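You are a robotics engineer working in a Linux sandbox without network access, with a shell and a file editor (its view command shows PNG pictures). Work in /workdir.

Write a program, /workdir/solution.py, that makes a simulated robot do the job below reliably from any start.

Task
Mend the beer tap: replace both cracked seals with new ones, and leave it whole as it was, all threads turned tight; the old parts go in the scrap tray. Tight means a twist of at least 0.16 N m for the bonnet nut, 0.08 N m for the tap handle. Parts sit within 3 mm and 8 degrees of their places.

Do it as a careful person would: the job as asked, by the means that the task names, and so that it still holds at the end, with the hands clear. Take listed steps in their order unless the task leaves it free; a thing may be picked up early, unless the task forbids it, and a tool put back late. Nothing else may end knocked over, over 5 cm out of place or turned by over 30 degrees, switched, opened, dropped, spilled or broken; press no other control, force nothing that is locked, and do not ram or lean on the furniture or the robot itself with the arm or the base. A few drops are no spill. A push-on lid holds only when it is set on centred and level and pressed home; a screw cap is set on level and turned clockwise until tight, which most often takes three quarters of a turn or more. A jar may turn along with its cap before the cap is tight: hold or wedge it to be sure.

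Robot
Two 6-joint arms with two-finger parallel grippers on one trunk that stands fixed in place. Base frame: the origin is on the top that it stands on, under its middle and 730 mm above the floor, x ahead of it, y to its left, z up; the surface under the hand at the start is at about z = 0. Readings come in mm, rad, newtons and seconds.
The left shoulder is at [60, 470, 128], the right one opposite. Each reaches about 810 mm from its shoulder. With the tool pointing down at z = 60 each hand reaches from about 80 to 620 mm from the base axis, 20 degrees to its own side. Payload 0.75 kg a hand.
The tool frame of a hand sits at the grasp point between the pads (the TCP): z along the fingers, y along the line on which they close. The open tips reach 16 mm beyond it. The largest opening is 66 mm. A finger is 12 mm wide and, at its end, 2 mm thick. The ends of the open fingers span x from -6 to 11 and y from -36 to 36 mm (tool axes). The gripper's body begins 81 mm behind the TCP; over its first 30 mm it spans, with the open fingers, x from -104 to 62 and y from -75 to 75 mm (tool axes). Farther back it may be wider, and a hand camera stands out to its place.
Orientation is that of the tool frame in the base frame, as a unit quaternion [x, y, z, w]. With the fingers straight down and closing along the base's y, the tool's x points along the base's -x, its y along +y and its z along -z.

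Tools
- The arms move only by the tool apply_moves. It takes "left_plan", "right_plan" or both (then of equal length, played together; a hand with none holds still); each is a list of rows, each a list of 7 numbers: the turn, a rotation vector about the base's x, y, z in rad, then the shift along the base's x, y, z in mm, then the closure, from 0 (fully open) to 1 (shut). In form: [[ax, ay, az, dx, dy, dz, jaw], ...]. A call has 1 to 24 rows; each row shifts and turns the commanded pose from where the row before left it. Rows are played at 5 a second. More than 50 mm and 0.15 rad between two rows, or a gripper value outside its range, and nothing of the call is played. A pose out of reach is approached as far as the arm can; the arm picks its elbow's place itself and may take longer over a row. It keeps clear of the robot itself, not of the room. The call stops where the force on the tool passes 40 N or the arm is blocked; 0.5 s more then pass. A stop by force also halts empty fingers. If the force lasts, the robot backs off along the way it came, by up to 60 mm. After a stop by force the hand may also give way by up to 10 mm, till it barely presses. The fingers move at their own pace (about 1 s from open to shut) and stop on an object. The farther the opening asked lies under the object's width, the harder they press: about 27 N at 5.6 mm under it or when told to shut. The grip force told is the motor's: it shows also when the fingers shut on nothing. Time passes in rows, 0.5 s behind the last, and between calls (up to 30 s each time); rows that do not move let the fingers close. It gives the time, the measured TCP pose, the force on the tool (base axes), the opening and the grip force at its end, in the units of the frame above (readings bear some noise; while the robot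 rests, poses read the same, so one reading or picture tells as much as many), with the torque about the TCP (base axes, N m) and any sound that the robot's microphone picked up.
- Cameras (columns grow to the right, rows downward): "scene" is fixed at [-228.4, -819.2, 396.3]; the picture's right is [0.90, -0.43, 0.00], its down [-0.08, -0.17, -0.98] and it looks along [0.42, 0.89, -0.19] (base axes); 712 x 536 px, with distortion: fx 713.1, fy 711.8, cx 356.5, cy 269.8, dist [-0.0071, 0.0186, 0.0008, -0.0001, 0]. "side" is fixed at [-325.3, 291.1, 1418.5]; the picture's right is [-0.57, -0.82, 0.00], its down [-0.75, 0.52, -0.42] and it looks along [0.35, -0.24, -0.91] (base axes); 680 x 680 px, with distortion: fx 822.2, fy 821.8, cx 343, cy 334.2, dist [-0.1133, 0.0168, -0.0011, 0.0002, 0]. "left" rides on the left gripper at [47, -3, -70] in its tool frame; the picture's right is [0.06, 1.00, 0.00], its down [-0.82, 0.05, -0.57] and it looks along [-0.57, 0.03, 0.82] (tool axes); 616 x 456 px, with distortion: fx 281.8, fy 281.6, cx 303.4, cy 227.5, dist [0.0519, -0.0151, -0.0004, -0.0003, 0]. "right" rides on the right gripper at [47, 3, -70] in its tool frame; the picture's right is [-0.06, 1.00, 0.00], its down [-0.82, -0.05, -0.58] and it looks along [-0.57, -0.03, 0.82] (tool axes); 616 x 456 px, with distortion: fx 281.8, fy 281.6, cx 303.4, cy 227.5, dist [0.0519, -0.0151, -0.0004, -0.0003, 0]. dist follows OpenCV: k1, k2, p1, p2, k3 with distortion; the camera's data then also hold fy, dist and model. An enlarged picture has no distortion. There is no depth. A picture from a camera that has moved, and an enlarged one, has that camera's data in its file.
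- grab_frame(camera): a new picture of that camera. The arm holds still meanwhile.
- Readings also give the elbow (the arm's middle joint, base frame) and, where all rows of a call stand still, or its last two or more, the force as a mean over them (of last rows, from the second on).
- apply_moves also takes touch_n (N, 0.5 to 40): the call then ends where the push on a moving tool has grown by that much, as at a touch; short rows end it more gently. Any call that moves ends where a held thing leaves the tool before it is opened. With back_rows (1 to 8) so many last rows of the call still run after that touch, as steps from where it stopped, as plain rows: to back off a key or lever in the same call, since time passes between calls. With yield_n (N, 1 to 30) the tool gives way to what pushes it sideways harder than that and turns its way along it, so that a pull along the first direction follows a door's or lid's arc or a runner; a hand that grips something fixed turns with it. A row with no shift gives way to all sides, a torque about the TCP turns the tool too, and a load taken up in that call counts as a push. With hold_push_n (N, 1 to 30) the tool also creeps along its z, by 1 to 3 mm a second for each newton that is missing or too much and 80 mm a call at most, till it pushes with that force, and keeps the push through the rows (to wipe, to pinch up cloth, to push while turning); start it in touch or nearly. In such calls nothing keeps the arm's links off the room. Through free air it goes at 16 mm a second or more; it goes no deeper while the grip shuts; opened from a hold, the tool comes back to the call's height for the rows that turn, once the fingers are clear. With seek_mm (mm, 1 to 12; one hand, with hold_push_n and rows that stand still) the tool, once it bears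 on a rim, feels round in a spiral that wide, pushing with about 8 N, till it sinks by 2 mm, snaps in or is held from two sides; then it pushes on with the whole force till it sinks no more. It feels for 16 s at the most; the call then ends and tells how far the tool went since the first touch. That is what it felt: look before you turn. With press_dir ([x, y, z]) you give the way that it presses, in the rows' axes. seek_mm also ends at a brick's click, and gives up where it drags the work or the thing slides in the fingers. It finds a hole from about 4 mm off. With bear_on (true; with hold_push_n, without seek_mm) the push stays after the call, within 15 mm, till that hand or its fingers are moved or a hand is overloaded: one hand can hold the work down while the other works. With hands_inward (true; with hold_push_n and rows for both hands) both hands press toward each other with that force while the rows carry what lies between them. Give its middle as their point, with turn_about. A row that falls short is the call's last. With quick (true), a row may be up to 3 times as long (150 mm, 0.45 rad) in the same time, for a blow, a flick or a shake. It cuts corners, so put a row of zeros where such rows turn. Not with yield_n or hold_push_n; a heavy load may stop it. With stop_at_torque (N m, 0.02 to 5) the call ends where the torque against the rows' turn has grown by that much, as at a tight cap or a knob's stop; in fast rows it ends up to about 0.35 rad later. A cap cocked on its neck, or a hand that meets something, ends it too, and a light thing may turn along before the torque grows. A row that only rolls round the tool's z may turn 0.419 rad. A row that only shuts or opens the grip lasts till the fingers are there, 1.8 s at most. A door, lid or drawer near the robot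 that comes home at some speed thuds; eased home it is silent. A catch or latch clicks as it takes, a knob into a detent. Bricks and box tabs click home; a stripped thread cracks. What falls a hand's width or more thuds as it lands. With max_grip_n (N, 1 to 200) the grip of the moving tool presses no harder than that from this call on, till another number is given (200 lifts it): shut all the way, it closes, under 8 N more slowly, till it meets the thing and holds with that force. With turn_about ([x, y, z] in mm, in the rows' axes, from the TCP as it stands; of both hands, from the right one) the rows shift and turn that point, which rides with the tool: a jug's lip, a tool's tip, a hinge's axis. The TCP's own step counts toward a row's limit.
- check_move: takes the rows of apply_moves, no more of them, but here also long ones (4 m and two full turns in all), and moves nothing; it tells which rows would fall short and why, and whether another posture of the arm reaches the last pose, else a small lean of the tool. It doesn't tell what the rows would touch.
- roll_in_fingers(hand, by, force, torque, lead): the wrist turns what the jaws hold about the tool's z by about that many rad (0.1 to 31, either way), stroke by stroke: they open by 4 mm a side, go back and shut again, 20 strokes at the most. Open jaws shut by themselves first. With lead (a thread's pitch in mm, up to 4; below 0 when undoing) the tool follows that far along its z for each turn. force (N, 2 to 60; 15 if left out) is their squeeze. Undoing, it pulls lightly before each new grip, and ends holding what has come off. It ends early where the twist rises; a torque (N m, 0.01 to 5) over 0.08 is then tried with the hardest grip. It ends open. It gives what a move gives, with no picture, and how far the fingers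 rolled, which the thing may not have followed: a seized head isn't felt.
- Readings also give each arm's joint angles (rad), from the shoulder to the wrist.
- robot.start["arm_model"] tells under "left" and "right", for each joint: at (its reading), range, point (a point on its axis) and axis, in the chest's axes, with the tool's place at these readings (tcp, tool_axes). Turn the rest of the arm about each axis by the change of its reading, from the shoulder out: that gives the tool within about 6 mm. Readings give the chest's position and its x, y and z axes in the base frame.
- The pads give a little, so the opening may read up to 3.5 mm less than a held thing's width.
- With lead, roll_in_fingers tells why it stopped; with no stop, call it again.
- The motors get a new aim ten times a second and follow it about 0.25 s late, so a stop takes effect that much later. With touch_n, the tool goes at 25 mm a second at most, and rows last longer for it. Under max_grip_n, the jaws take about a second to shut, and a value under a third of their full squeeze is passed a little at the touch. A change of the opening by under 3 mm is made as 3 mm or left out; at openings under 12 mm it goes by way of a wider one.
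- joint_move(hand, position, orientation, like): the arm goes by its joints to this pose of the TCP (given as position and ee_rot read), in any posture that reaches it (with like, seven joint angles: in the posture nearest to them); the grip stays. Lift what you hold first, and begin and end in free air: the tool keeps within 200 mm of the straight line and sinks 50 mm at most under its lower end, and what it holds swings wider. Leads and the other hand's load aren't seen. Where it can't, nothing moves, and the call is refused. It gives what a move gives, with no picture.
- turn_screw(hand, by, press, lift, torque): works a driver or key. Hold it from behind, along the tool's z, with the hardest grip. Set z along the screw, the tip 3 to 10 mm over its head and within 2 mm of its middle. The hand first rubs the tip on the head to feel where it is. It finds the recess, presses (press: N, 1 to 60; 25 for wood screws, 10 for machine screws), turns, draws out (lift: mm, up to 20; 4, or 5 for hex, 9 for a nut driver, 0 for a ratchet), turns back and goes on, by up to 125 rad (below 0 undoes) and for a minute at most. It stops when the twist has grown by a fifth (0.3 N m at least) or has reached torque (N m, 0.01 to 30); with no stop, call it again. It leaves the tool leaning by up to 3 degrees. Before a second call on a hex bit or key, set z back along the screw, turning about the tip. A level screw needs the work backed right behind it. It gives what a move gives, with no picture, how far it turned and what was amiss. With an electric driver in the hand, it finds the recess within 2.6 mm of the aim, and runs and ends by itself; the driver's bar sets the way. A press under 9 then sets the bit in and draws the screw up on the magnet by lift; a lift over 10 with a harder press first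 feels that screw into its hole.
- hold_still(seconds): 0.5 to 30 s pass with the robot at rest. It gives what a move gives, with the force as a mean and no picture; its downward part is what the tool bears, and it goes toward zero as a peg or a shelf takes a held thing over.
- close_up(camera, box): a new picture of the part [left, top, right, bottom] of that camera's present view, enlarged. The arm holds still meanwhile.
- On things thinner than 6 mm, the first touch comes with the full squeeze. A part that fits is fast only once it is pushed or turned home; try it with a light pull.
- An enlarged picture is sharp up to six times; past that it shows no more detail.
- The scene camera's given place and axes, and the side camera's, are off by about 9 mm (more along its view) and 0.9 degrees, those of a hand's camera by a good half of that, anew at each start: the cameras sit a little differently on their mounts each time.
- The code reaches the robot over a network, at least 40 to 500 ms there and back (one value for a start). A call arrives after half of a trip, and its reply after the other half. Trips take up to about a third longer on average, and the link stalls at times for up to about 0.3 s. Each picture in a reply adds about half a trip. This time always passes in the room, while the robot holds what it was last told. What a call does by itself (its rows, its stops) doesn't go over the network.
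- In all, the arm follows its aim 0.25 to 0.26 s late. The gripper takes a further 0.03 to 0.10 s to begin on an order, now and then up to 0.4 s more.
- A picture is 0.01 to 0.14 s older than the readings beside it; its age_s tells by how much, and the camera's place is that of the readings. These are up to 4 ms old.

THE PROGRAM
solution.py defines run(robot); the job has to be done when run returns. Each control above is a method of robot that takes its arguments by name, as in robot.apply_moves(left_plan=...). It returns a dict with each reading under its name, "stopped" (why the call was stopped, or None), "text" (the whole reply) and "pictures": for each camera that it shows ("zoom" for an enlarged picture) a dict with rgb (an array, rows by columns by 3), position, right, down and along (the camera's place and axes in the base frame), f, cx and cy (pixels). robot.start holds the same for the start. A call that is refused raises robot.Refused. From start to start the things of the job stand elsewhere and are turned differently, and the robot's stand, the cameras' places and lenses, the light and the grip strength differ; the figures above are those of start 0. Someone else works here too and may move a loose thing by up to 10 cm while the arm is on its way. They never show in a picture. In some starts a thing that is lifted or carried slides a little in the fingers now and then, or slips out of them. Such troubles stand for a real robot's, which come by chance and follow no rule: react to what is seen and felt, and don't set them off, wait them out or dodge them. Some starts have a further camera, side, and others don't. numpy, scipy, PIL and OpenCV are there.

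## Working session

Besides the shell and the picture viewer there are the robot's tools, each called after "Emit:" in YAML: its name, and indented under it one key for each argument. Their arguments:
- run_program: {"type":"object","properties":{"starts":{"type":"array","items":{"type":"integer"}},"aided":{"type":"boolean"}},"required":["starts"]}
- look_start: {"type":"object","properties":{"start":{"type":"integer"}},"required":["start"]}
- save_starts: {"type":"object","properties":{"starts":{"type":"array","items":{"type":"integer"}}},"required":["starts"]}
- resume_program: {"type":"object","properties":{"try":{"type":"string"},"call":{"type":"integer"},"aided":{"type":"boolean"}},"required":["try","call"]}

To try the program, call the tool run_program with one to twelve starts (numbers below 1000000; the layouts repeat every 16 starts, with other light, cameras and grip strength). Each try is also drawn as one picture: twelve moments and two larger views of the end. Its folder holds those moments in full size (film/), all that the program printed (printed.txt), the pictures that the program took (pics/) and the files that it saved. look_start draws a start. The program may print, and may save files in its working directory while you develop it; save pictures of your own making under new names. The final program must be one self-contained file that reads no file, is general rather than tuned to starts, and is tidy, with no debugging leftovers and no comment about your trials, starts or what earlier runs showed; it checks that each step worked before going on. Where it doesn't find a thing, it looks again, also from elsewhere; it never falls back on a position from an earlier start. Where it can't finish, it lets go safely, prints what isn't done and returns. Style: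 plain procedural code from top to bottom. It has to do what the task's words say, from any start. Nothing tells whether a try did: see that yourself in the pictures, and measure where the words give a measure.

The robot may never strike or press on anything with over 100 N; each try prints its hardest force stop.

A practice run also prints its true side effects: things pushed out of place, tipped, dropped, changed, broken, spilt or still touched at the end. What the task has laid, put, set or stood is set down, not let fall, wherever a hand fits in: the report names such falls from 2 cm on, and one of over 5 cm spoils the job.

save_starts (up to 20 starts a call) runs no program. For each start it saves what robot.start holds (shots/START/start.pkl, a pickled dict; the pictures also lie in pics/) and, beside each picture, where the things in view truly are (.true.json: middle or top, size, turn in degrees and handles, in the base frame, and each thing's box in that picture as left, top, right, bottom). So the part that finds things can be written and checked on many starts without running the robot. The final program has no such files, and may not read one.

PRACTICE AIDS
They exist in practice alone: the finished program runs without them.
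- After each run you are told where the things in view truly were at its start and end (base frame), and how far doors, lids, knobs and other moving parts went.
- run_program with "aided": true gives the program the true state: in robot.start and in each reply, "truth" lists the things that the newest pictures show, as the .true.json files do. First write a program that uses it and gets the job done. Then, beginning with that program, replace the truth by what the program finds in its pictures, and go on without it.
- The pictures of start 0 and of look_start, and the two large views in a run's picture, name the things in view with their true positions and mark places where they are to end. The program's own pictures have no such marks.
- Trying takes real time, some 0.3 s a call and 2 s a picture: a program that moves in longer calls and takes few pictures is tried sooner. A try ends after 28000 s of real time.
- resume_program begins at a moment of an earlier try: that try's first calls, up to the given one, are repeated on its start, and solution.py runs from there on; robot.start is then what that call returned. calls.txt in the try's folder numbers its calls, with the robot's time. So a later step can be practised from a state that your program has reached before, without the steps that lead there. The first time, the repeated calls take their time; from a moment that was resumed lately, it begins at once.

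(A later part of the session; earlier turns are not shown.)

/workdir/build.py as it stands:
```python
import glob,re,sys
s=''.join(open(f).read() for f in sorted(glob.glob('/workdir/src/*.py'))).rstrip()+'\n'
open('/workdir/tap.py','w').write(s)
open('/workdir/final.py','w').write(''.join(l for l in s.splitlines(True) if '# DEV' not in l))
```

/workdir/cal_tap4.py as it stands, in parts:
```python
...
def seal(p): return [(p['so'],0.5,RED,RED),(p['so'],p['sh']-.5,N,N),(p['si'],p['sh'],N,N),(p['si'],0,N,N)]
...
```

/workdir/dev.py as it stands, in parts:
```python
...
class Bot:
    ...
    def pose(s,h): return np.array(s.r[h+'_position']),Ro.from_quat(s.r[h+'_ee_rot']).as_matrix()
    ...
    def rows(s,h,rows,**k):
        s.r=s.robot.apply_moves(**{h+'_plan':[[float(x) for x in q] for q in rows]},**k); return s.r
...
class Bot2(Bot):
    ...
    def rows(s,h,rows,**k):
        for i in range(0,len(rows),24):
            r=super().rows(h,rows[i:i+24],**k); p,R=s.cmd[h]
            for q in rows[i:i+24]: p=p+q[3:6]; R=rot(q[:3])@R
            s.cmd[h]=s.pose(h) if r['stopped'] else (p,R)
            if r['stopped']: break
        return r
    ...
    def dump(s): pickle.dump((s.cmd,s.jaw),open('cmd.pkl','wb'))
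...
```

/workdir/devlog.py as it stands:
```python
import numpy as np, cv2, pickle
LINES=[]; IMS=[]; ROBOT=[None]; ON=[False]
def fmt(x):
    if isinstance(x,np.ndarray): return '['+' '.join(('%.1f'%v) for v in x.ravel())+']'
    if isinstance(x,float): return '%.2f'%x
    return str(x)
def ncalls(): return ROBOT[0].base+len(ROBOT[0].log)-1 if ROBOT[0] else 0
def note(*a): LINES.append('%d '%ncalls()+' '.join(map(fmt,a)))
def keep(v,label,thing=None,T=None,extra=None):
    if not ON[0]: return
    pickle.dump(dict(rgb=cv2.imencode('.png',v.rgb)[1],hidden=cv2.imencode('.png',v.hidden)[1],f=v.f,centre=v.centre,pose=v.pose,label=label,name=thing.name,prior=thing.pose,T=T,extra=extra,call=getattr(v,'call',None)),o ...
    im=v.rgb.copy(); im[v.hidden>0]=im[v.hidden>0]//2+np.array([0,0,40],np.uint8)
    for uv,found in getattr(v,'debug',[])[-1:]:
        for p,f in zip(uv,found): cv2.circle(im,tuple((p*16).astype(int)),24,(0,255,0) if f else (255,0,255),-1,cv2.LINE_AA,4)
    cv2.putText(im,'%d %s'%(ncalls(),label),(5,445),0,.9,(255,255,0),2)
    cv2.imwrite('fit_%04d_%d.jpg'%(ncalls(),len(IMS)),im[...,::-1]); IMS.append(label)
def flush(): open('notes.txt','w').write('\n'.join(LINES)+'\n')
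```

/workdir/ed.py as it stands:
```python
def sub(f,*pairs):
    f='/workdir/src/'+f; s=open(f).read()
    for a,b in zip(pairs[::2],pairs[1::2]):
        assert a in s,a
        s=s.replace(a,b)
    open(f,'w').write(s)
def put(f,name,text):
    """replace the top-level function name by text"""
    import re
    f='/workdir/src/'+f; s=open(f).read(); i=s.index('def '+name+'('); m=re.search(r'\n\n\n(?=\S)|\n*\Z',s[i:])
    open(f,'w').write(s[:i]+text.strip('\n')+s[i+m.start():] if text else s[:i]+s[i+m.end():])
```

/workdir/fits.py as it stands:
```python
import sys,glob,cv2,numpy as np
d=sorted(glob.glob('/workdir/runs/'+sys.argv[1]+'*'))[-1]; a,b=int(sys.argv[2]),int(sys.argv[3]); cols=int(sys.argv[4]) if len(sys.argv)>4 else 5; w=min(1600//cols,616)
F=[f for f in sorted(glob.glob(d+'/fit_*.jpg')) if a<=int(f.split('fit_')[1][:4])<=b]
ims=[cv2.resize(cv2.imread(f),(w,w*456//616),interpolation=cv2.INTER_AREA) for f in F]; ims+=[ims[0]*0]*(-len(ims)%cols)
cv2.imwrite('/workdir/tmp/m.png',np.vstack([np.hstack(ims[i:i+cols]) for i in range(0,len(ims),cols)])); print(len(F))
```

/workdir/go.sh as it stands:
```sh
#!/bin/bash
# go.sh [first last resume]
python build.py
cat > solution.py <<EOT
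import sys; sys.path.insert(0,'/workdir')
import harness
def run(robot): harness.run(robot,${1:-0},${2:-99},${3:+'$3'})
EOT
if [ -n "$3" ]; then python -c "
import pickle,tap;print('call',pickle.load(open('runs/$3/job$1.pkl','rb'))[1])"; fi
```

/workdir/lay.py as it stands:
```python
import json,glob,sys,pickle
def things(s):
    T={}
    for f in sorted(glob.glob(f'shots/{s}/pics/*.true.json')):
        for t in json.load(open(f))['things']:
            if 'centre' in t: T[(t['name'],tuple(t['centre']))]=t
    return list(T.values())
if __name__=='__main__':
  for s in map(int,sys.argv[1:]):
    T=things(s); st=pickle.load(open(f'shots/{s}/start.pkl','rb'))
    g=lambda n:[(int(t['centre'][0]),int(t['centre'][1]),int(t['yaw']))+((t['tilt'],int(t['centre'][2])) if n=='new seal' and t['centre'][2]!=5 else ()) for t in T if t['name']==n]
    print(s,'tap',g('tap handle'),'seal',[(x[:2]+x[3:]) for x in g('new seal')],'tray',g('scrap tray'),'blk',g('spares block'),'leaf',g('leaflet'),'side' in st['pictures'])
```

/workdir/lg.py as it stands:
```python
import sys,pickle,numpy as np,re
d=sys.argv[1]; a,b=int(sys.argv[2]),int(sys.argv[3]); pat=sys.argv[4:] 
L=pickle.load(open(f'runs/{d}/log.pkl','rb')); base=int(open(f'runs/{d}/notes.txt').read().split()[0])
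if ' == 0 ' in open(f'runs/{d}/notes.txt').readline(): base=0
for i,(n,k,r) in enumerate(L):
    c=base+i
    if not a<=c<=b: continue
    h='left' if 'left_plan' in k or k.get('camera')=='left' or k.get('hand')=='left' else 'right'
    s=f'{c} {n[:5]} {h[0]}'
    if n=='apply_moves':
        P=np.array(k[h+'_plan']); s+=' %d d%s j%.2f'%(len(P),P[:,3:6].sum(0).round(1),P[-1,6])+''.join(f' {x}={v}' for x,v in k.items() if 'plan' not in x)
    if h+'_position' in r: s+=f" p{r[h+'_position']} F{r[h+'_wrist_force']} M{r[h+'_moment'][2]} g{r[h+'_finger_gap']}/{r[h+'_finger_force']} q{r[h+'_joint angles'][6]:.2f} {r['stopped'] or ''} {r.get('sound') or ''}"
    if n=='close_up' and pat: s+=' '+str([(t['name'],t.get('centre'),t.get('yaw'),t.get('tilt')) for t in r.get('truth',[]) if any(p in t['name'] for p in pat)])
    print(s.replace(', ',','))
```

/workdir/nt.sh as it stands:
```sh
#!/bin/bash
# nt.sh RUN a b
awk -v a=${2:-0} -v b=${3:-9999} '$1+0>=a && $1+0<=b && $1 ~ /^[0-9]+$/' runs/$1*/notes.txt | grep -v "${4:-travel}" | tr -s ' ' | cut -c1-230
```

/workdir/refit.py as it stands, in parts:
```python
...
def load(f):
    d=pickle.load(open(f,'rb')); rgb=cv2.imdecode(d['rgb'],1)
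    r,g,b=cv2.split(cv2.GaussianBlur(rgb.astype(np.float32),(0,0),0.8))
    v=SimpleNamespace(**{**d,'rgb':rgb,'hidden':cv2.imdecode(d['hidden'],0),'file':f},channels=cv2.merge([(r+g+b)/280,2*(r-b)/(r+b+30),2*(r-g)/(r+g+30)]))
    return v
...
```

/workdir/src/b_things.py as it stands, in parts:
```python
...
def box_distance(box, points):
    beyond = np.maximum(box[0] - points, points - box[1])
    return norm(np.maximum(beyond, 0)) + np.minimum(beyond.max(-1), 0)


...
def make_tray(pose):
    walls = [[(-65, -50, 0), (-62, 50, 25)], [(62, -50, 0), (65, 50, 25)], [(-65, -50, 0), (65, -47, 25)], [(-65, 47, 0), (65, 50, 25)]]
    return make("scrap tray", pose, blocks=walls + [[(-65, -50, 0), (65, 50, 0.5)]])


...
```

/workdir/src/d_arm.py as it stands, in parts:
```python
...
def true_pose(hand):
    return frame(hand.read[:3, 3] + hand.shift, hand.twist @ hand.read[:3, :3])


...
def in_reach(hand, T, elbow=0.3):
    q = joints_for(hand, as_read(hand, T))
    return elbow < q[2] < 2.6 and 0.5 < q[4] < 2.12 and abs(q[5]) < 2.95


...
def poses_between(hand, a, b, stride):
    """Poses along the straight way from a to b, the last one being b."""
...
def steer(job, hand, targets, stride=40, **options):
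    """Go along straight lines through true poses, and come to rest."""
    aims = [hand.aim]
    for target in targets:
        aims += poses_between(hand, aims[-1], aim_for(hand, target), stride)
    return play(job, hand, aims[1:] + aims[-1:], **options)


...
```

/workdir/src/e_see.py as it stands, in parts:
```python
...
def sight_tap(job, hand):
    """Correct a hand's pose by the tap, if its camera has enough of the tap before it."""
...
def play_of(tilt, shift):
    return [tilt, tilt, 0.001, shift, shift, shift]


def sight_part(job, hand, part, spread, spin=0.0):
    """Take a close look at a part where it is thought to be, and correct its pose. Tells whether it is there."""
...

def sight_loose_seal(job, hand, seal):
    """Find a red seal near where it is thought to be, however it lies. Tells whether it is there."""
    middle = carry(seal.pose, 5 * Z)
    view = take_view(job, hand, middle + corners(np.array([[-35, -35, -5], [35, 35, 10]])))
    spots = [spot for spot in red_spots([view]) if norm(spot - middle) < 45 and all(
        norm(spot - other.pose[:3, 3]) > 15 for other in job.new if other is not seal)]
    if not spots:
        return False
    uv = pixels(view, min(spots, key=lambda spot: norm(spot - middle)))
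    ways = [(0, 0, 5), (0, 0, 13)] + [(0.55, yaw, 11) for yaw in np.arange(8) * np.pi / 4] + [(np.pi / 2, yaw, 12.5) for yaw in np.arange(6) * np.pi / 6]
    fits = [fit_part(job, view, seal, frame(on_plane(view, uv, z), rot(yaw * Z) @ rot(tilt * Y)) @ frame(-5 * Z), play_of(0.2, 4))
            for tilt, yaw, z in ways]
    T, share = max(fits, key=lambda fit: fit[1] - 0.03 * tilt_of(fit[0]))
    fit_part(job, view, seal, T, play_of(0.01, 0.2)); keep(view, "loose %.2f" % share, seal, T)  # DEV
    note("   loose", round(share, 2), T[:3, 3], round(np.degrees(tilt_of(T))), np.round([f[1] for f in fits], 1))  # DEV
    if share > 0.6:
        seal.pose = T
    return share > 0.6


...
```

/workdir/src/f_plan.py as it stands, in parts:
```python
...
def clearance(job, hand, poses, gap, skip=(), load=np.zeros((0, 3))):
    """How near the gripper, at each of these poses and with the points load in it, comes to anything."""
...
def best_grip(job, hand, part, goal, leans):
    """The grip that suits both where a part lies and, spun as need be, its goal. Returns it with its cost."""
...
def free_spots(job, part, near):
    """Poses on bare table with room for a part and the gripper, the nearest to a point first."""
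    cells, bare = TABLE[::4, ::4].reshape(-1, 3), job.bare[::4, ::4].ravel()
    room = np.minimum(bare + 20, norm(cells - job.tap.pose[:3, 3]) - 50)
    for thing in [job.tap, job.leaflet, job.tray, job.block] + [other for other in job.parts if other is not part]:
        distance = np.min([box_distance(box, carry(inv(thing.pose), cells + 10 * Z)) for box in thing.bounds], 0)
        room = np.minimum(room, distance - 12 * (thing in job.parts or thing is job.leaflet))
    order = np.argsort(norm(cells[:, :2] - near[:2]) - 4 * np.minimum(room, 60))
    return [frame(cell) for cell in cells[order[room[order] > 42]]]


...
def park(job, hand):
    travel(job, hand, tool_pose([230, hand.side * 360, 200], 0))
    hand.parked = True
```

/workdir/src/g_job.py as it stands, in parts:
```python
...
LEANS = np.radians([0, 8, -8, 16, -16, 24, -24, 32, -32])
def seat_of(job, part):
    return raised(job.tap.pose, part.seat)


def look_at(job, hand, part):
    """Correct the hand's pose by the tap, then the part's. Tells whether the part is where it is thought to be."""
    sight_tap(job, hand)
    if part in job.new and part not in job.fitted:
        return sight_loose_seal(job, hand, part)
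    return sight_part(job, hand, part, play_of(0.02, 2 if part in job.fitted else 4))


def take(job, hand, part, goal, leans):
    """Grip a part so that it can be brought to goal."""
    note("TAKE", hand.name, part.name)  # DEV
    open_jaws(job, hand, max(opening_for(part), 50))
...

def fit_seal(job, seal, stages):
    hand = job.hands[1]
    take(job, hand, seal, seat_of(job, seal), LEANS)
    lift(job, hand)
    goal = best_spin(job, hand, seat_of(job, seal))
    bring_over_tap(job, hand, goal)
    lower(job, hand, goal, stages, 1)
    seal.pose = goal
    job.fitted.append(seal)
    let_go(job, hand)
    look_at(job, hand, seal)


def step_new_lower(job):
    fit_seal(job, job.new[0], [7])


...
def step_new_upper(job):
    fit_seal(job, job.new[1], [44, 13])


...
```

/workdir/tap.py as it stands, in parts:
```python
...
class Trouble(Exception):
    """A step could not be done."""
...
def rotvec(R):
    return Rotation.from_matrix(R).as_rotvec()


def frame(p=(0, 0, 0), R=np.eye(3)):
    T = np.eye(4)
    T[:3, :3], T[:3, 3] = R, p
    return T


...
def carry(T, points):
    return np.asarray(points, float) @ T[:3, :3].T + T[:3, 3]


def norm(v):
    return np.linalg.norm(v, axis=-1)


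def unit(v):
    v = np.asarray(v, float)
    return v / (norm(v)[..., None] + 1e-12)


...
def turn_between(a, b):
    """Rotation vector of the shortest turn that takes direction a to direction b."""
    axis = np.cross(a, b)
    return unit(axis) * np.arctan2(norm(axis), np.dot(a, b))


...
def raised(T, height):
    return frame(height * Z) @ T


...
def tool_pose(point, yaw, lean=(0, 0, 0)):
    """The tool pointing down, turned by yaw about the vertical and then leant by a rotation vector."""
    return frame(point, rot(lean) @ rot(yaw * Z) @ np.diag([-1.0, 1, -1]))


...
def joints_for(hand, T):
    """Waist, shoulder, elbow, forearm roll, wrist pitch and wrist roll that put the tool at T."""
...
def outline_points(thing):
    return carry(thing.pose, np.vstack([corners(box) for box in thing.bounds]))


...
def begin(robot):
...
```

```bash
cd /workdir; ./nt.sh 035 0 999 'TRUTH\|grip\|gap'; python fits.py 035_start14 198 270 5
```

```text
181 == 5 step_lever
181 TAKE left lever
182 travel left [179.6 -50.4 174.5] at 41.97 174.50 merit -2.60
184 tap left 0.79 326 [-0.1 6.4 -1.2] [0.2 0.7 1.2]
185 part lever 0.89 [0.5 -0.9 -0.6] [0.2 0.3 -0.0]
189 settled 1 [0.6 0.8 -0.7] lag [0.6 -0.3 9.8] elbow 0.75 [-0.6 0.0 -0.1]
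190 tap left 0.74 268 [-0.1 0.5 -0.1] [-0.0 0.0 0.1]
191 part lever 0.81 [0.1 0.2 -0.5] [0.5 0.1 -0.0]
193 settled 1 [0.5 -0.0 -0.4] lag [0.9 -0.2 8.0] elbow 0.79 [-0.1 0.2 0.2]
197 part lever 0.87 [0.3 -0.4 -0.1] [-0.5 -0.3 0.0]
197 in hand [5.7 -0.1 37.8] [0.2 7.2 -0.0]
197 travel left [230.0 360.0 200.0] at 181.12 200.00 merit 0.00
198 == 6 step_lower
198 TAKE right cracked seal
199 travel right [181.5 -49.3 143.5] at 316.57 143.50 merit 0.00
201 tap right 0.94 333 [-0.1 -0.8 0.0] [0.4 -0.1 0.1]
202 part cracked seal 0.35 [-0.8 0.7 0.6] [0.3 -0.0 0.0]
205 settled 0 [-1.2 0.9 1.1] lag [-0.4 0.6 0.8] elbow 1.33 [0.1 -0.0 -0.2]
206 tap right 0.92 296 [-0.3 0.1 -0.2] [-0.0 0.0 -0.1]
207 part cracked seal 0.33 [-0.2 -0.9 0.2] [0.0 0.1 0.0]
208 settled 0 [-0.4 0.1 0.9] lag [-0.6 0.6 1.3] elbow 1.35 [0.0 -0.2 -0.2]
212 part cracked seal 0.63 [1.2 0.2 -0.8] [0.0 1.0 -0.0]
212 in hand [2.4 0.3 18.9] [-0.0 0.9 0.0]
212 SET DOWN right cracked seal [184.3 -307.6 4.0]
212 travel right [186.3 -306.9 58.0] at 132.89 57.97 merit 0.00
214 part cracked seal 0.75 [0.5 0.2 -0.7] [-0.3 0.8 -0.0]
214 in hand [1.9 0.2 19.7] [-0.1 1.8 0.0]
215 settled 0 [0.4 -0.2 -1.1] lag [-0.4 0.5 0.7] elbow 2.39 [-0.4 -0.0 0.3]
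216 down 3 2.32 -0.40
219 part cracked seal 0.54 [0.0 0.4 1.0] [0.2 0.1 -0.0]
219 == 7 step_new_lower
219 TAKE right new seal
220 travel right [230.5 85.7 54.5] at 140.94 140.94 merit 0.00
223 tap right 0.80 103 [1.3 1.6 3.6] [0.6 -0.7 0.3]
224 loose 0.86 [231.1 93.9 1.9] 1 [0.9 0.8 0.4 0.7 0.7 0.8 0.5 0.4 0.4 0.5 0.0 0.0 0.0 0.0 0.0 0.0]
227 settled 0 [-0.3 1.1 4.6] lag [-0.5 1.1 4.3] elbow 0.74 [0.3 0.2 0.2]
228 part new seal 0.64 [-0.1 -0.5 0.0] [-0.1 0.5 0.0]
234 settled 5 [-0.5 -0.7 0.4] lag [-0.1 2.7 9.9] elbow 0.74 [0.0 0.0 -0.4]
238 part new seal 0.95 [0.0 0.4 0.2] [1.4 -0.0 -0.0]
238 in hand [2.2 0.0 19.2] [-0.0 -6.5 0.0]
238 travel right [182.9 -49.4 142.3] at 83.34 142.32 merit 0.00
240 part new seal 0.86 [-0.2 0.1 0.7] [0.0 0.6 -0.0]
240 in hand [2.4 0.1 18.5] [-0.0 -5.8 0.0]
241 tap right 0.92 223 [-0.9 -1.4 -2.9] [-0.4 0.5 -0.2]
246 settled 4 [0.4 0.1 -0.7] lag [-1.0 1.9 3.5] elbow 1.31 [0.0 -0.0 0.0]
247 lowered new seal [0.2 1.0 2.3] 0.49
250 tap right 0.85 271 [0.1 0.0 0.3] [0.0 0.1 -0.1]
251 part new seal 0.61 [0.0 0.6 -0.7] [-0.0 0.0 0.0]
251 == 8 step_lever_in
251 travel right [230.0 -360.0 200.0] at 125.79 200.00 merit 0.00
252 travel left [179.2 -50.0 175.0] at 206.08 175.04 merit 0.00
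254 part lever 0.84 [0.0 0.2 0.1] [0.2 -0.0 -0.0]
254 in hand [5.8 0.1 37.7] [0.0 7.3 -0.0]
255 tap left 0.87 253 [-0.6 -0.5 -0.1] [0.2 -0.2 -0.2]
257 settled 1 [0.4 -0.3 -1.1] lag [0.5 -0.8 6.2] elbow 0.71 [0.1 -0.1 -0.0]
258 lowered lever [-0.0 0.2 -1.3] 0.22
261 tap left 0.80 315 [-0.1 -0.5 0.2] [0.1 -0.1 -0.0]
262 part lever 0.86 [0.4 0.2 -1.2] [-0.2 0.2 0.0]
262 == 9 step_new_upper
262 TAKE right new seal
263 travel left [230.0 360.0 200.0] at 179.77 200.00 merit 0.00
264 travel right [41.9 105.9 54.3] at 199.59 54.31 merit -34.76
265 STOP right ["right hand out of reach, approached as far as the arm canrow 14 (row 14: the arm would meet the robot's body; short by 17.0 mm and 0.035 rad)"]
265 Traceback (most recent call last):
19
```

View /workdir/tmp/m.png

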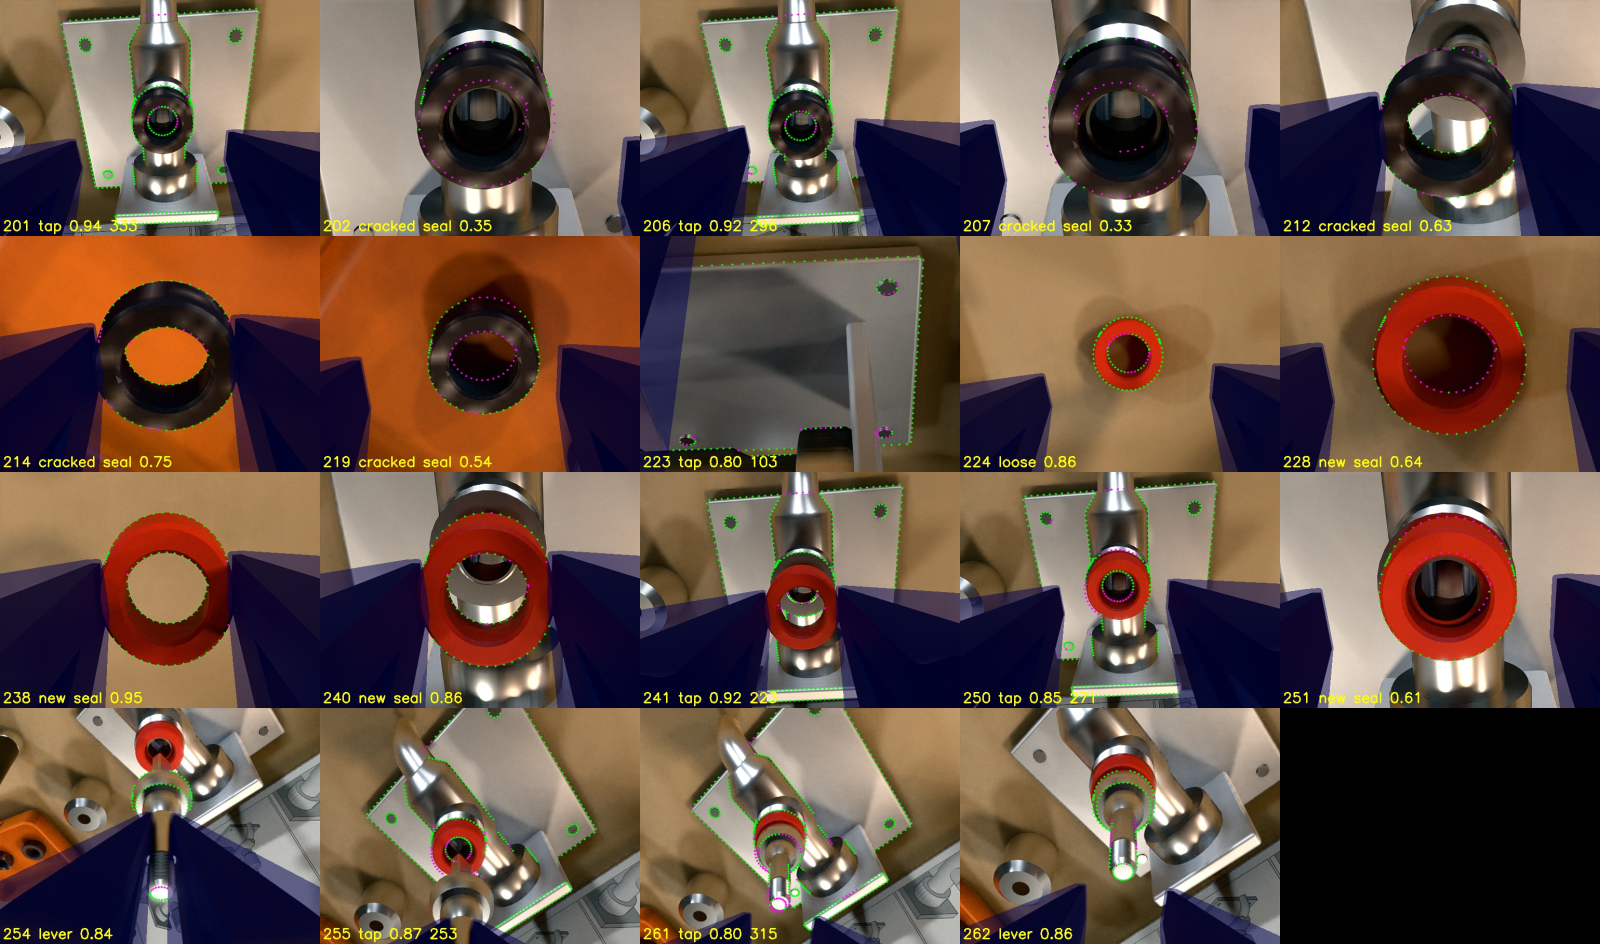

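```bash
cd /workdir; python lay.py 0 1 2 3 4 5 6 7 8 9 10 11 12 13 14 15 | cut -c1-250; cat > solution.py <<'E'
import sys; sys.path.insert(0,'/workdir')
import numpy as np, pickle
from tap import *
def run(robot):
    job=begin(robot); h=job.hands[1]; out=[]
    for yaw in (0,1.57,-1.2,3.0):
      for y in (-150,-100,-50,0,50,100,150):
        row=[]
        for z in (20,):
            a=tool_pose([220,y,z],yaw); xs=np.arange(210,-20,-10)
            poses=[a]+[tool_pose([x,y,z],yaw) for x in xs]
            last=h.aim; rows=[]
            for T in poses: rows.append([*rotvec(T[:3,:3]@last[:3,:3].T).tolist(),*(T[:3,3]-last[:3,3]).tolist(),0.3]); last=T
            r=robot.check_move(right_plan=rows); out.append((yaw,y,z,r['text']))
    pickle.dump(out,open('chk.pkl','wb')); print(out[3][3][:600])
E
```

```text
0 tap [(125, -50, -90)] seal [(105, 112), (159, -115, 31, 11)] tray [(77, -318, -82)] blk [(196, 199, -78)] leaf [(359, 35, -88)] True
1 tap [(125, 0, -90)] seal [(215, 105), (203, -21, 0, 13)] tray [(190, -241, -59)] blk [(201, 243, -68)] leaf [(411, 43, -89)] True
2 tap [(175, -50, -90)] seal [(190, -140), (192, 269)] tray [(149, -290, -84)] blk [] leaf [(439, -93, -94)] True
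3 tap [(175, 0, -90)] seal [(317, 185), (81, 6)] tray [(175, -274, -107)] blk [(215, 199, -106)] leaf [(469, 99, -90)] True
4 tap [(175, -50, -90)] seal [(279, 222), (255, 141)] tray [(128, -266, -89)] blk [(174, 163, -92)] leaf [(409, -106, -88)] True
5 tap [(225, 0, -90)] seal [(271, 113), (297, 213)] tray [(134, -193, -110)] blk [(157, 235, -96)] leaf [(479, 95, -97)] True
6 tap [(275, -50, -90)] seal [(304, 284), (174, 6)] tray [(292, -284, -63)] blk [(190, 137, -55)] leaf [(535, -81, -76)] True
7 tap [(125, 0, -90)] seal [(97, 110), (259, 279)] tray [(151, -184, -102)] blk [(99, 244, -83)] leaf [(358, -17, -84)] True
8 tap [(125, 0, -90)] seal [(192, 105), (110, 286, 36, 11)] tray [(284, -213, -95)] blk [(89, 218, -84)] leaf [(351, 96, -97)] True
9 tap [(175, -50, -90)] seal [(261, 200), (258, -23, 0, 13)] tray [(217, -260, -80)] blk [(120, 61, -115)] leaf [(426, -15, -84)] True
10 tap [(275, 50, -90)] seal [(354, 111, 36, 11), (145, 49)] tray [(275, -165, -58)] blk [(238, 242, -58)] leaf [(542, 112, -93)] True
11 tap [(175, 50, -90)] seal [(213, 148), (285, 82)] tray [(136, -222, -96)] blk [(108, 143, -126)] leaf [(418, 44, -90)] True
12 tap [(175, 50, -90)] seal [(159, 337), (111, 164)] tray [(187, -197, -84)] blk [(237, 268, -106)] leaf [(421, 92, -97)] True
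13 tap [(275, 50, -90)] seal [(186, 164), (345, 120, 23, 9)] tray [(302, -168, -119)] blk [(333, 279, -77)] leaf [(543, 39, -80)] True
14 tap [(175, -50, -90)] seal [(255, 259), (227, 92)] tray [(193, -288, -109)] blk [] leaf [(399, -127, -88)] True
15 tap [(175, 50, -90)] seal [(218, 147), (136, 98, 39, 11)] tray [] blk [(247, 243, -81)] leaf [(452, 132, -82)] True
```

Emit:
run_program:
  starts: [14]
  aided: true

```text
start 14: the program ran to its end; ended at 6 s after 30 calls; force stops 0; side effects: none; picture: runs/036_start14/film.png
truly, at the start (base frame, mm): new seal middle [255.0, 259.0, 5.0], turned -88.0 degrees; tap lever middle [175.0, -50.0, 109.0], turned -90.0 degrees; new seal middle [227.0, 92.0, 5.0], turned -49.0 degrees; bonnet nut middle [175.0, -50.0, 103.0], turned -90.0 degrees; tap handle middle [175.0, -50.0, 175.0], turned -90.0 degrees; tap scrap top [193.0, -288.0, 4.0], turned -109.0 degrees; leaflet middle [399.0, -127.0, 133.0], turned -88.0 degrees; scrap tray middle [193.0, -288.0, 13.0], turned -109.0 degrees
truly, at the end (base frame, mm): new seal middle [255.0, 259.0, 5.0], turned -88.0 degrees; tap lever middle [175.0, -50.0, 109.0], turned -90.0 degrees; new seal middle [227.0, 92.0, 5.0], turned -49.0 degrees; bonnet nut middle [175.0, -50.0, 103.0], turned -90.0 degrees; tap handle middle [175.0, -50.0, 175.0], turned -90.0 degrees; tap scrap top [193.0, -288.0, 4.0], turned -109.0 degrees; scrap tray middle [193.0, -288.0, 13.0], turned -109.0 degrees; leaflet middle [399.0, -127.0, 133.0], turned -88.0 degrees; spares block middle [116.0, 138.0, 8.0], turned -86.0 degrees
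right hand would fall short: row 15, 16, 17, 18, 19, 20, 21, 22, 23, 24 (row 15: the arm would meet the robot's body; short by 6.0 mm and 0.0 rad; no clear posture reaches the last pose from here)
```

```bash
cd /workdir; python - <<'E'
import pickle,re,numpy as np
from tap import *
out=pickle.load(open('runs/036_start14/chk.pkl','rb'))
h=SimpleNamespace(shoulder=np.array([60,-470.,128]))
for yaw,y,z,t in out:
    m=re.search(r'\(row (\d+): ([^;]*)',t)
    if m:
        x=220-10*(int(m[1])-1); q=joints_for(h,tool_pose([x,y,z],yaw)); print(yaw,y,x,m[2][-22:],q.round(2))
    else: print(yaw,y,t[:50])
E
```

```text
0 -150 every row is in reach
0 -100 40  meet the robot's body [1.62 0.45 1.78 0.   0.91 1.62]
0 -50 60  meet the robot's body [1.57 0.58 1.56 0.   0.99 1.57]
0 0 80  meet the robot's body [1.53 0.73 1.32 0.   1.1  1.53]
0 50 60  meet the robot's body [1.57 0.89 1.03 0.   1.23 1.57]
0 100 40  meet the robot's body [1.61 1.11 0.61 0.   1.42 1.61]
0 150 220 (1 is at the shoulder) [1.32 1.43 0.   0.   1.71 1.32]
1.57 -150 every row is in reach
1.57 -100 30  meet the robot's body [1.65 0.45 1.78 0.   0.91 0.08]
1.57 -50 90  meet the robot's body [ 1.5   0.59  1.56  0.    1.   -0.07]
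1.57 0 100  meet the robot's body [ 1.49  0.73  1.31  0.    1.1  -0.08]
1.57 50 90  meet the robot's body [ 1.51  0.89  1.02  0.    1.23 -0.06]
1.57 100 10  meet the robot's body [1.66 1.12 0.59 0.   1.43 0.09]
1.57 150 220 (1 is at the shoulder) [ 1.32  1.43  0.    0.    1.71 -0.25]
-1.2 -150 every row is in reach
-1.2 -100 every row is in reach
-1.2 -50 60  meet the robot's body [1.57 0.58 1.56 0.   0.99 2.77]
-1.2 0 100  meet the robot's body [1.49 0.73 1.31 0.   1.1  2.69]
-1.2 50 90  meet the robot's body [1.51 0.89 1.02 0.   1.23 2.71]
-1.2 100 10  meet the robot's body [1.66 1.12 0.59 0.   1.43 2.86]
-1.2 150 220 (1 is at the shoulder) [1.32 1.43 0.   0.   1.71 2.52]
3.0 -150 every row is in reach
3.0 -100 30  meet the robot's body [ 1.65  0.45  1.78  0.    0.91 -1.35]
3.0 -50 100  meet the robot's body [ 1.48  0.59  1.56  0.    1.   -1.52]
3.0 0 110  meet the robot's body [ 1.46  0.73  1.31  0.    1.1  -1.54]
3.0 50 70  meet the robot's body [ 1.55  0.89  1.02  0.    1.23 -1.45]
3.0 100 40  meet the robot's body [ 1.61  1.11  0.61  0.    1.42 -1.39]
3.0 150 220 (1 is at the shoulder) [ 1.32  1.43  0.    0.    1.71 -1.68]
```

```bash
cd /workdir; python - <<'E'
from ed import *
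put('f_plan.py','travel','''
def routes(here, target):
    """Ways from one pose to another, as the corners between them: ever higher, and ever wider around the mast."""
    for bulge in (0, 50, 100, 150):
        for height in np.arange(min(here[2, 3], target[2, 3]), 370, 15):
            a, b = (raised(end, max(height - end[2, 3], 0)) for end in (here, target))
            t = np.clip(a[1, 3] / (a[1, 3] - b[1, 3] + 1e-9), 0.2, 0.8)
            yield [a] + [frame(a[:3, 3] + t * (b[:3, 3] - a[:3, 3]) + bulge * X, (b if t > 0.5 else a)[:3, :3])] * (bulge > 0) + [b]


def travel(job, hand, target):
    """Go up, across and down to a pose, no higher than it takes to stay clear. The other hand makes way first."""
    for other in job.hands:
        if other is not hand and not other.parked:
            park(job, other)
    here, best = true_pose(hand), None
    load = carry(inv(here), outline_points(hand.held)) if hand.held else np.zeros((0, 3))
    for route in routes(here, target):
        poses = route[:1] + [T for a, b in zip(route, route[1:]) for T in poses_between(hand, a, b, 15)]
        places = np.array(poses)[:, :2, 3]
        enough = np.minimum(20, 2.5 + 0.3 * np.minimum(norm(places - places[0]), norm(places - places[-1])))
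        spare = clearance(job, hand, poses, hand.gap, [hand.held], load) - enough
        merit = min(spare.min(), 0) - 100 * np.mean([not in_reach(hand, T, 0.15) for T in poses])
        if best is None or merit > best[0] + 1:
            best = merit, route
        if merit > -1:
            break
    route = best[1]
    note("   travel", hand.name, target[:3, 3], "via", np.array(route)[:, 2, 3], "merit", best[0])  # DEV
    hand.parked = False
    stopped = steer(job, hand, route[:1] + route + route[-1:] + [target])
    if stopped:
        raise Trouble(f"the {hand.name} arm was stopped on its way: {stopped}")
''')
sub('f_plan.py','room = np.minimum(bare + 20, norm(cells - job.tap.pose[:3, 3]) - 50)','room = np.min([bare + 20, norm(cells - job.tap.pose[:3, 3]) - 50, cells[:, 0] - 55], 0)')
sub('g_job.py','''def fit_seal(job, seal, stages):
    hand = job.hands[1]
''','''def fit_seal(job, hand, seal, stages):
''','fit_seal(job, job.new[0], [7])','fit_seal(job, job.hands[1], job.new[0], [7])',
'''    fit_seal(job, job.new[1], [44, 13])''','''    seal = next(seal for seal in job.new if seal not in job.fitted)
    seal.seat = NECK_TOP + 20
    fit_seal(job, min(job.hands, key=lambda hand: best_grip(job, hand, seal, seat_of(job, seal), LEANS)[1]), seal, [44, 13])''')
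E
./go.sh 9 99 035_start14
```

```text
call 262
```

Emit:
resume_program:
  try: "035_start14"
  call: 262
  aided: true

```text
start 14: the program ran to its end; ended at 436 s after 3 calls; force stops 0; side effects: none; picture: runs/037_start14/film.png
truly, at the start (base frame, mm): new seal middle [255.0, 259.0, 5.0], turned -88.0 degrees; tap lever middle [175.0, -50.0, 109.0], turned -90.0 degrees; new seal middle [227.0, 92.0, 5.0], turned -49.0 degrees; bonnet nut middle [175.0, -50.0, 103.0], turned -90.0 degrees; tap handle middle [175.0, -50.0, 175.0], turned -90.0 degrees; tap scrap top [193.0, -288.0, 4.0], turned -109.0 degrees; leaflet middle [399.0, -127.0, 133.0], turned -88.0 degrees; scrap tray middle [193.0, -288.0, 13.0], turned -109.0 degrees
truly, at the end (base frame, mm): new seal middle [35.0, 116.0, 5.0], turned -58.0 degrees; tap lever middle [175.0, -50.0, 110.0], turned -90.0 degrees; new seal middle [174.0, -50.0, 93.0], turned 33.0 degrees; bonnet nut middle [196.0, -159.0, 20.0], turned -110.0 degrees; tap handle middle [115.0, -168.0, 35.0], turned -163.0 degrees; cracked seal middle [181.0, -307.0, 9.0], turned -54.0 degrees; cracked seal middle [197.0, -263.0, 9.0], turned -76.0 degrees; tap scrap top [193.0, -288.0, 4.0], turned -109.0 degrees; spares block middle [116.0, 138.0, 8.0], turned -86.0 degrees; scrap tray middle [193.0, -288.0, 13.0], turned -109.0 degrees; leaflet middle [399.0, -127.0, 133.0], turned -88.0 degrees
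265 ['262 == 9 step_new_upper'] Trouble("the left hand can't get at the new seal")
```

```bash
cd /workdir; ./nt.sh 037 0 999 'TRUTH'; python fits.py 037_start14 198 270 2
```

```text
262 == 9 step_new_upper
262 TAKE left new seal
263 grip 7.82 [-8.3 8.2 0.0 45.0]
263 travel left [44.2 114.1 53.8] via [179.2 53.8] merit -0.90
265 loose 0.90 [38.1 117.0 -3.1] 4 [0.9 0.9 0.4 0.4 0.4 0.5 0.5 0.7 0.5 0.4 0.0 0.0 0.0 0.0 0.0 0.0]
265 Traceback (most recent call last):
1
```

View /workdir/tmp/m.png

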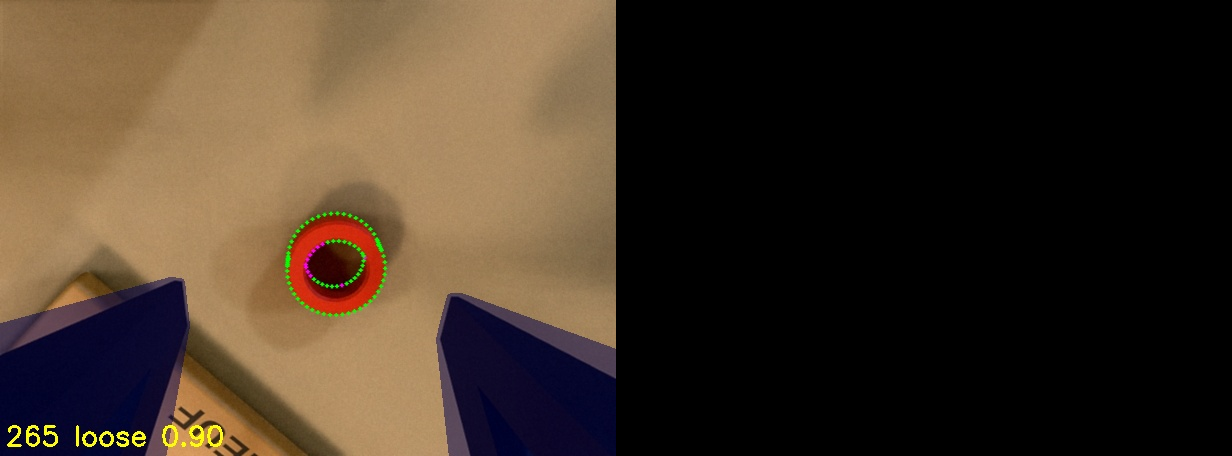

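```bash
cd /workdir; python - <<'E'
from ed import *
sub('e_see.py','''def sight_loose_seal(''','''def surface_at(job, point):
    """The height of what a loose part would rest on here: the table, the tap's plate, the block or the tray's floor."""
    heights = [top for thing, top in ((job.tap, 6.2), (job.block, 15), (job.tray, 4))
               if box_distance(thing.blocks[0], carry(inv(thing.pose), [*point[:2], 0.1]) * [1, 1, 0]) <= 0 and thing.pose[2, 3] > -1]
    return max(heights, default=0)


def lowest_point(part):
    """The point of a turned part that lies lowest; of a level one, the middle of its underside."""
    axis = part.pose[:3, 2]
    downhill = unit(axis * axis[2] - Z) * (abs(axis[2]) < 0.99)
    return min((part.pose[:3, 3] + z * axis + r * downhill for r, z, _, _ in part.lathes[0][0]), key=lambda point: point[2])


def rest(job, hand, part):
    """Put a loose part, just seen, on what bears it. What it seemed to be above or below is an error of the hand's readings."""
    axis = part.pose[:3, 2]
    if abs(axis[2]) > 0.99:
        part.pose = frame(part.pose[:3, 3], rot(turn_between(axis, Z * np.sign(axis[2]))) @ part.pose[:3, :3])
    lowest = lowest_point(part)
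    rise = np.clip(min(surface_at(job, lowest) - lowest[2], -lowest[2], key=abs), -8, 8)
    part.pose, hand.shift = raised(part.pose, rise), hand.shift + rise * Z


def sight_loose_seal(''')
sub('b_things.py','''blocks=walls + [[(-65, -50, 0), (65, 50, 0.5)]])''','''blocks=[[(-65, -50, 0), (65, 50, 0.5)]] + walls)''')
put('g_job.py','look_at','''
def look_at(job, hand, part):
    """Correct the hand's pose by the tap, then the part's. Tells whether the part is where it is thought to be."""
    sight_tap(job, hand)
    if part in job.fitted:
        return sight_part(job, hand, part, play_of(0.02, 2))
    if sight_loose_seal(job, hand, part) if part in job.new else sight_part(job, hand, part, play_of(0.02, 4)):
        rest(job, hand, part)
        return True
    return False
''')
E
./go.sh 9 99 035_start14
```

```text
call 262
```

Emit:
resume_program:
  try: "035_start14"
  call: 262
  aided: true

```text
start 14: the program ran to its end; ended at 524 s after 56 calls; force stops 0; side effects: tap bonnet is still touched; picture: runs/038_start14/film.png
truly, at the start (base frame, mm): new seal middle [255.0, 259.0, 5.0], turned -88.0 degrees; tap lever middle [175.0, -50.0, 109.0], turned -90.0 degrees; new seal middle [227.0, 92.0, 5.0], turned -49.0 degrees; bonnet nut middle [175.0, -50.0, 103.0], turned -90.0 degrees; tap handle middle [175.0, -50.0, 175.0], turned -90.0 degrees; tap scrap top [193.0, -288.0, 4.0], turned -109.0 degrees; leaflet middle [399.0, -127.0, 133.0], turned -88.0 degrees; scrap tray middle [193.0, -288.0, 13.0], turned -109.0 degrees
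truly, at the end (base frame, mm): new seal middle [175.0, -50.0, 113.0], turned -1.0 degrees; tap lever middle [175.0, -50.0, 109.0], turned -90.0 degrees; new seal middle [174.0, -50.0, 93.0], turned 33.0 degrees; bonnet nut middle [175.0, -49.0, 114.0], turned -124.0 degrees; tap handle middle [115.0, -168.0, 35.0], turned -163.0 degrees; cracked seal middle [181.0, -307.0, 9.0], turned -54.0 degrees; cracked seal middle [197.0, -263.0, 9.0], turned -76.0 degrees; tap scrap top [193.0, -288.0, 4.0], turned -109.0 degrees; spares block middle [116.0, 138.0, 8.0], turned -86.0 degrees; leaflet middle [399.0, -127.0, 133.0], turned -88.0 degrees; scrap tray middle [193.0, -288.0, 13.0], turned -109.0 degrees
done 318
```

```bash
cd /workdir; ./nt.sh 038 0 999 'TRUTH\|grip\|gap\|trav'; python lg.py 038_start14 314 320 bonnet; python fits.py 038_start14 270 330 5
```

```text
262 == 9 step_new_upper
262 TAKE left new seal
265 loose 0.91 [38.1 116.9 -3.1] 4 [0.9 0.9 0.4 0.4 0.6 0.5 0.6 0.7 0.5 0.4 0.0 0.0 0.3 0.0 0.0 0.0]
267 loose 0.87 [38.2 116.7 -0.2] 4 [0.9 0.9 0.5 0.8 0.5 0.5 0.6 0.6 0.5 0.5 0.0 0.0 0.0 0.4 0.0 0.0]
271 settled 1 [-0.5 -1.5 0.7] lag [0.4 -1.9 -0.2] elbow 1.88 [-0.2 0.2 -0.0]
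272 part new seal 0.72 [-0.3 0.9 0.2] [-0.3 0.0 0.0]
276 settled 3 [-0.3 -0.6 0.2] lag [0.6 -2.7 -0.4] elbow 1.90 [-0.2 0.1 0.1]
280 part new seal 0.85 [0.1 0.1 -0.1] [-0.6 1.0 0.0]
280 in hand [1.9 0.1 19.9] [0.0 -7.4 0.0]
282 part new seal 0.88 [0.0 -0.0 0.1] [-0.3 -0.0 0.0]
282 in hand [1.9 0.1 19.8] [0.1 -7.0 0.0]
283 tap left 0.86 297 [0.2 0.3 -1.2] [0.4 0.4 0.1]
287 settled 3 [-0.5 0.1 0.2] lag [0.1 -0.7 9.1] elbow 0.74 [-0.8 -0.1 0.0]
289 settled 1 [-0.4 -0.0 0.5] lag [0.4 -0.9 10.1] elbow 0.85 [-0.8 0.1 -0.0]
290 lowered new seal [-0.0 1.4 -0.9] 0.92
293 tap left 0.89 329 [0.1 0.1 0.0] [0.0 -0.1 0.2]
294 part new seal 0.62 [0.3 0.8 -1.8] [0.1 -0.1 0.0]
294 == 10 step_nut_on
294 TAKE right bonnet nut
298 part bonnet nut 0.97 [0.2 0.1 1.1] [0.3 0.2 -0.0]
302 settled 1 [0.8 0.2 -0.7] lag [0.4 2.1 2.0] elbow 1.88 [-0.4 0.1 0.1]
303 part bonnet nut 0.95 [0.2 -0.0 -0.0] [0.2 0.6 -0.0]
305 settled 1 [-0.4 0.2 -0.3] lag [0.3 1.8 1.1] elbow 1.89 [-0.1 0.1 0.0]
309 part bonnet nut 0.97 [0.5 -0.0 0.0] [-0.1 -0.1 0.0]
309 in hand [0.3 -0.0 26.0] [0.1 0.1 -0.0]
311 part bonnet nut 0.92 [0.0 -0.0 -0.0] [0.0 0.0 -0.0]
311 in hand [0.2 -0.0 26.0] [0.0 0.2 -0.0]
312 tap right 0.87 173 [-0.4 -0.9 2.1] [-0.3 -0.1 0.2]
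317 settled 4 [-0.4 0.4 1.2] lag [-1.5 1.2 9.0] elbow 1.24 [0.7 -0.1 0.0]
318 lowered bonnet nut [0.1 -0.2 5.4] 0.34
314 apply r 8 d[-0.6 -0.6  0.9] j1.00 p[179.8,-49.8,143.4] F[1.1,4.4,2.9] M0.01 g36.1/33.4 q1.60  
315 apply r 8 d[-0.4 -0.   2.8] j1.00 p[179.7,-49.5,146.3] F[1.2,5.5,2.6] M-0.02 g36.1/32.4 q1.60  
316 apply r 8 d[-0.3 -0.2  0.5] j1.00 p[179.7,-50.1,143.2] F[3.0,8.7,1.4] M-0.01 g36.1/33.2 q1.60  
317 apply r 8 d[-0.3  0.1  3. ] j1.00 p[179.5,-49.9,146.0] F[3.2,9.4,0.8] M-0.04 g36.1/33.3 q1.60  
318 apply r 10 d[ -0.2   0.  -35.4] j1.00 p[179.2,-50.2,118.6] F[0.4,0.9,3.7] M0.03 g36.1/32.5 q1.61  
11
```

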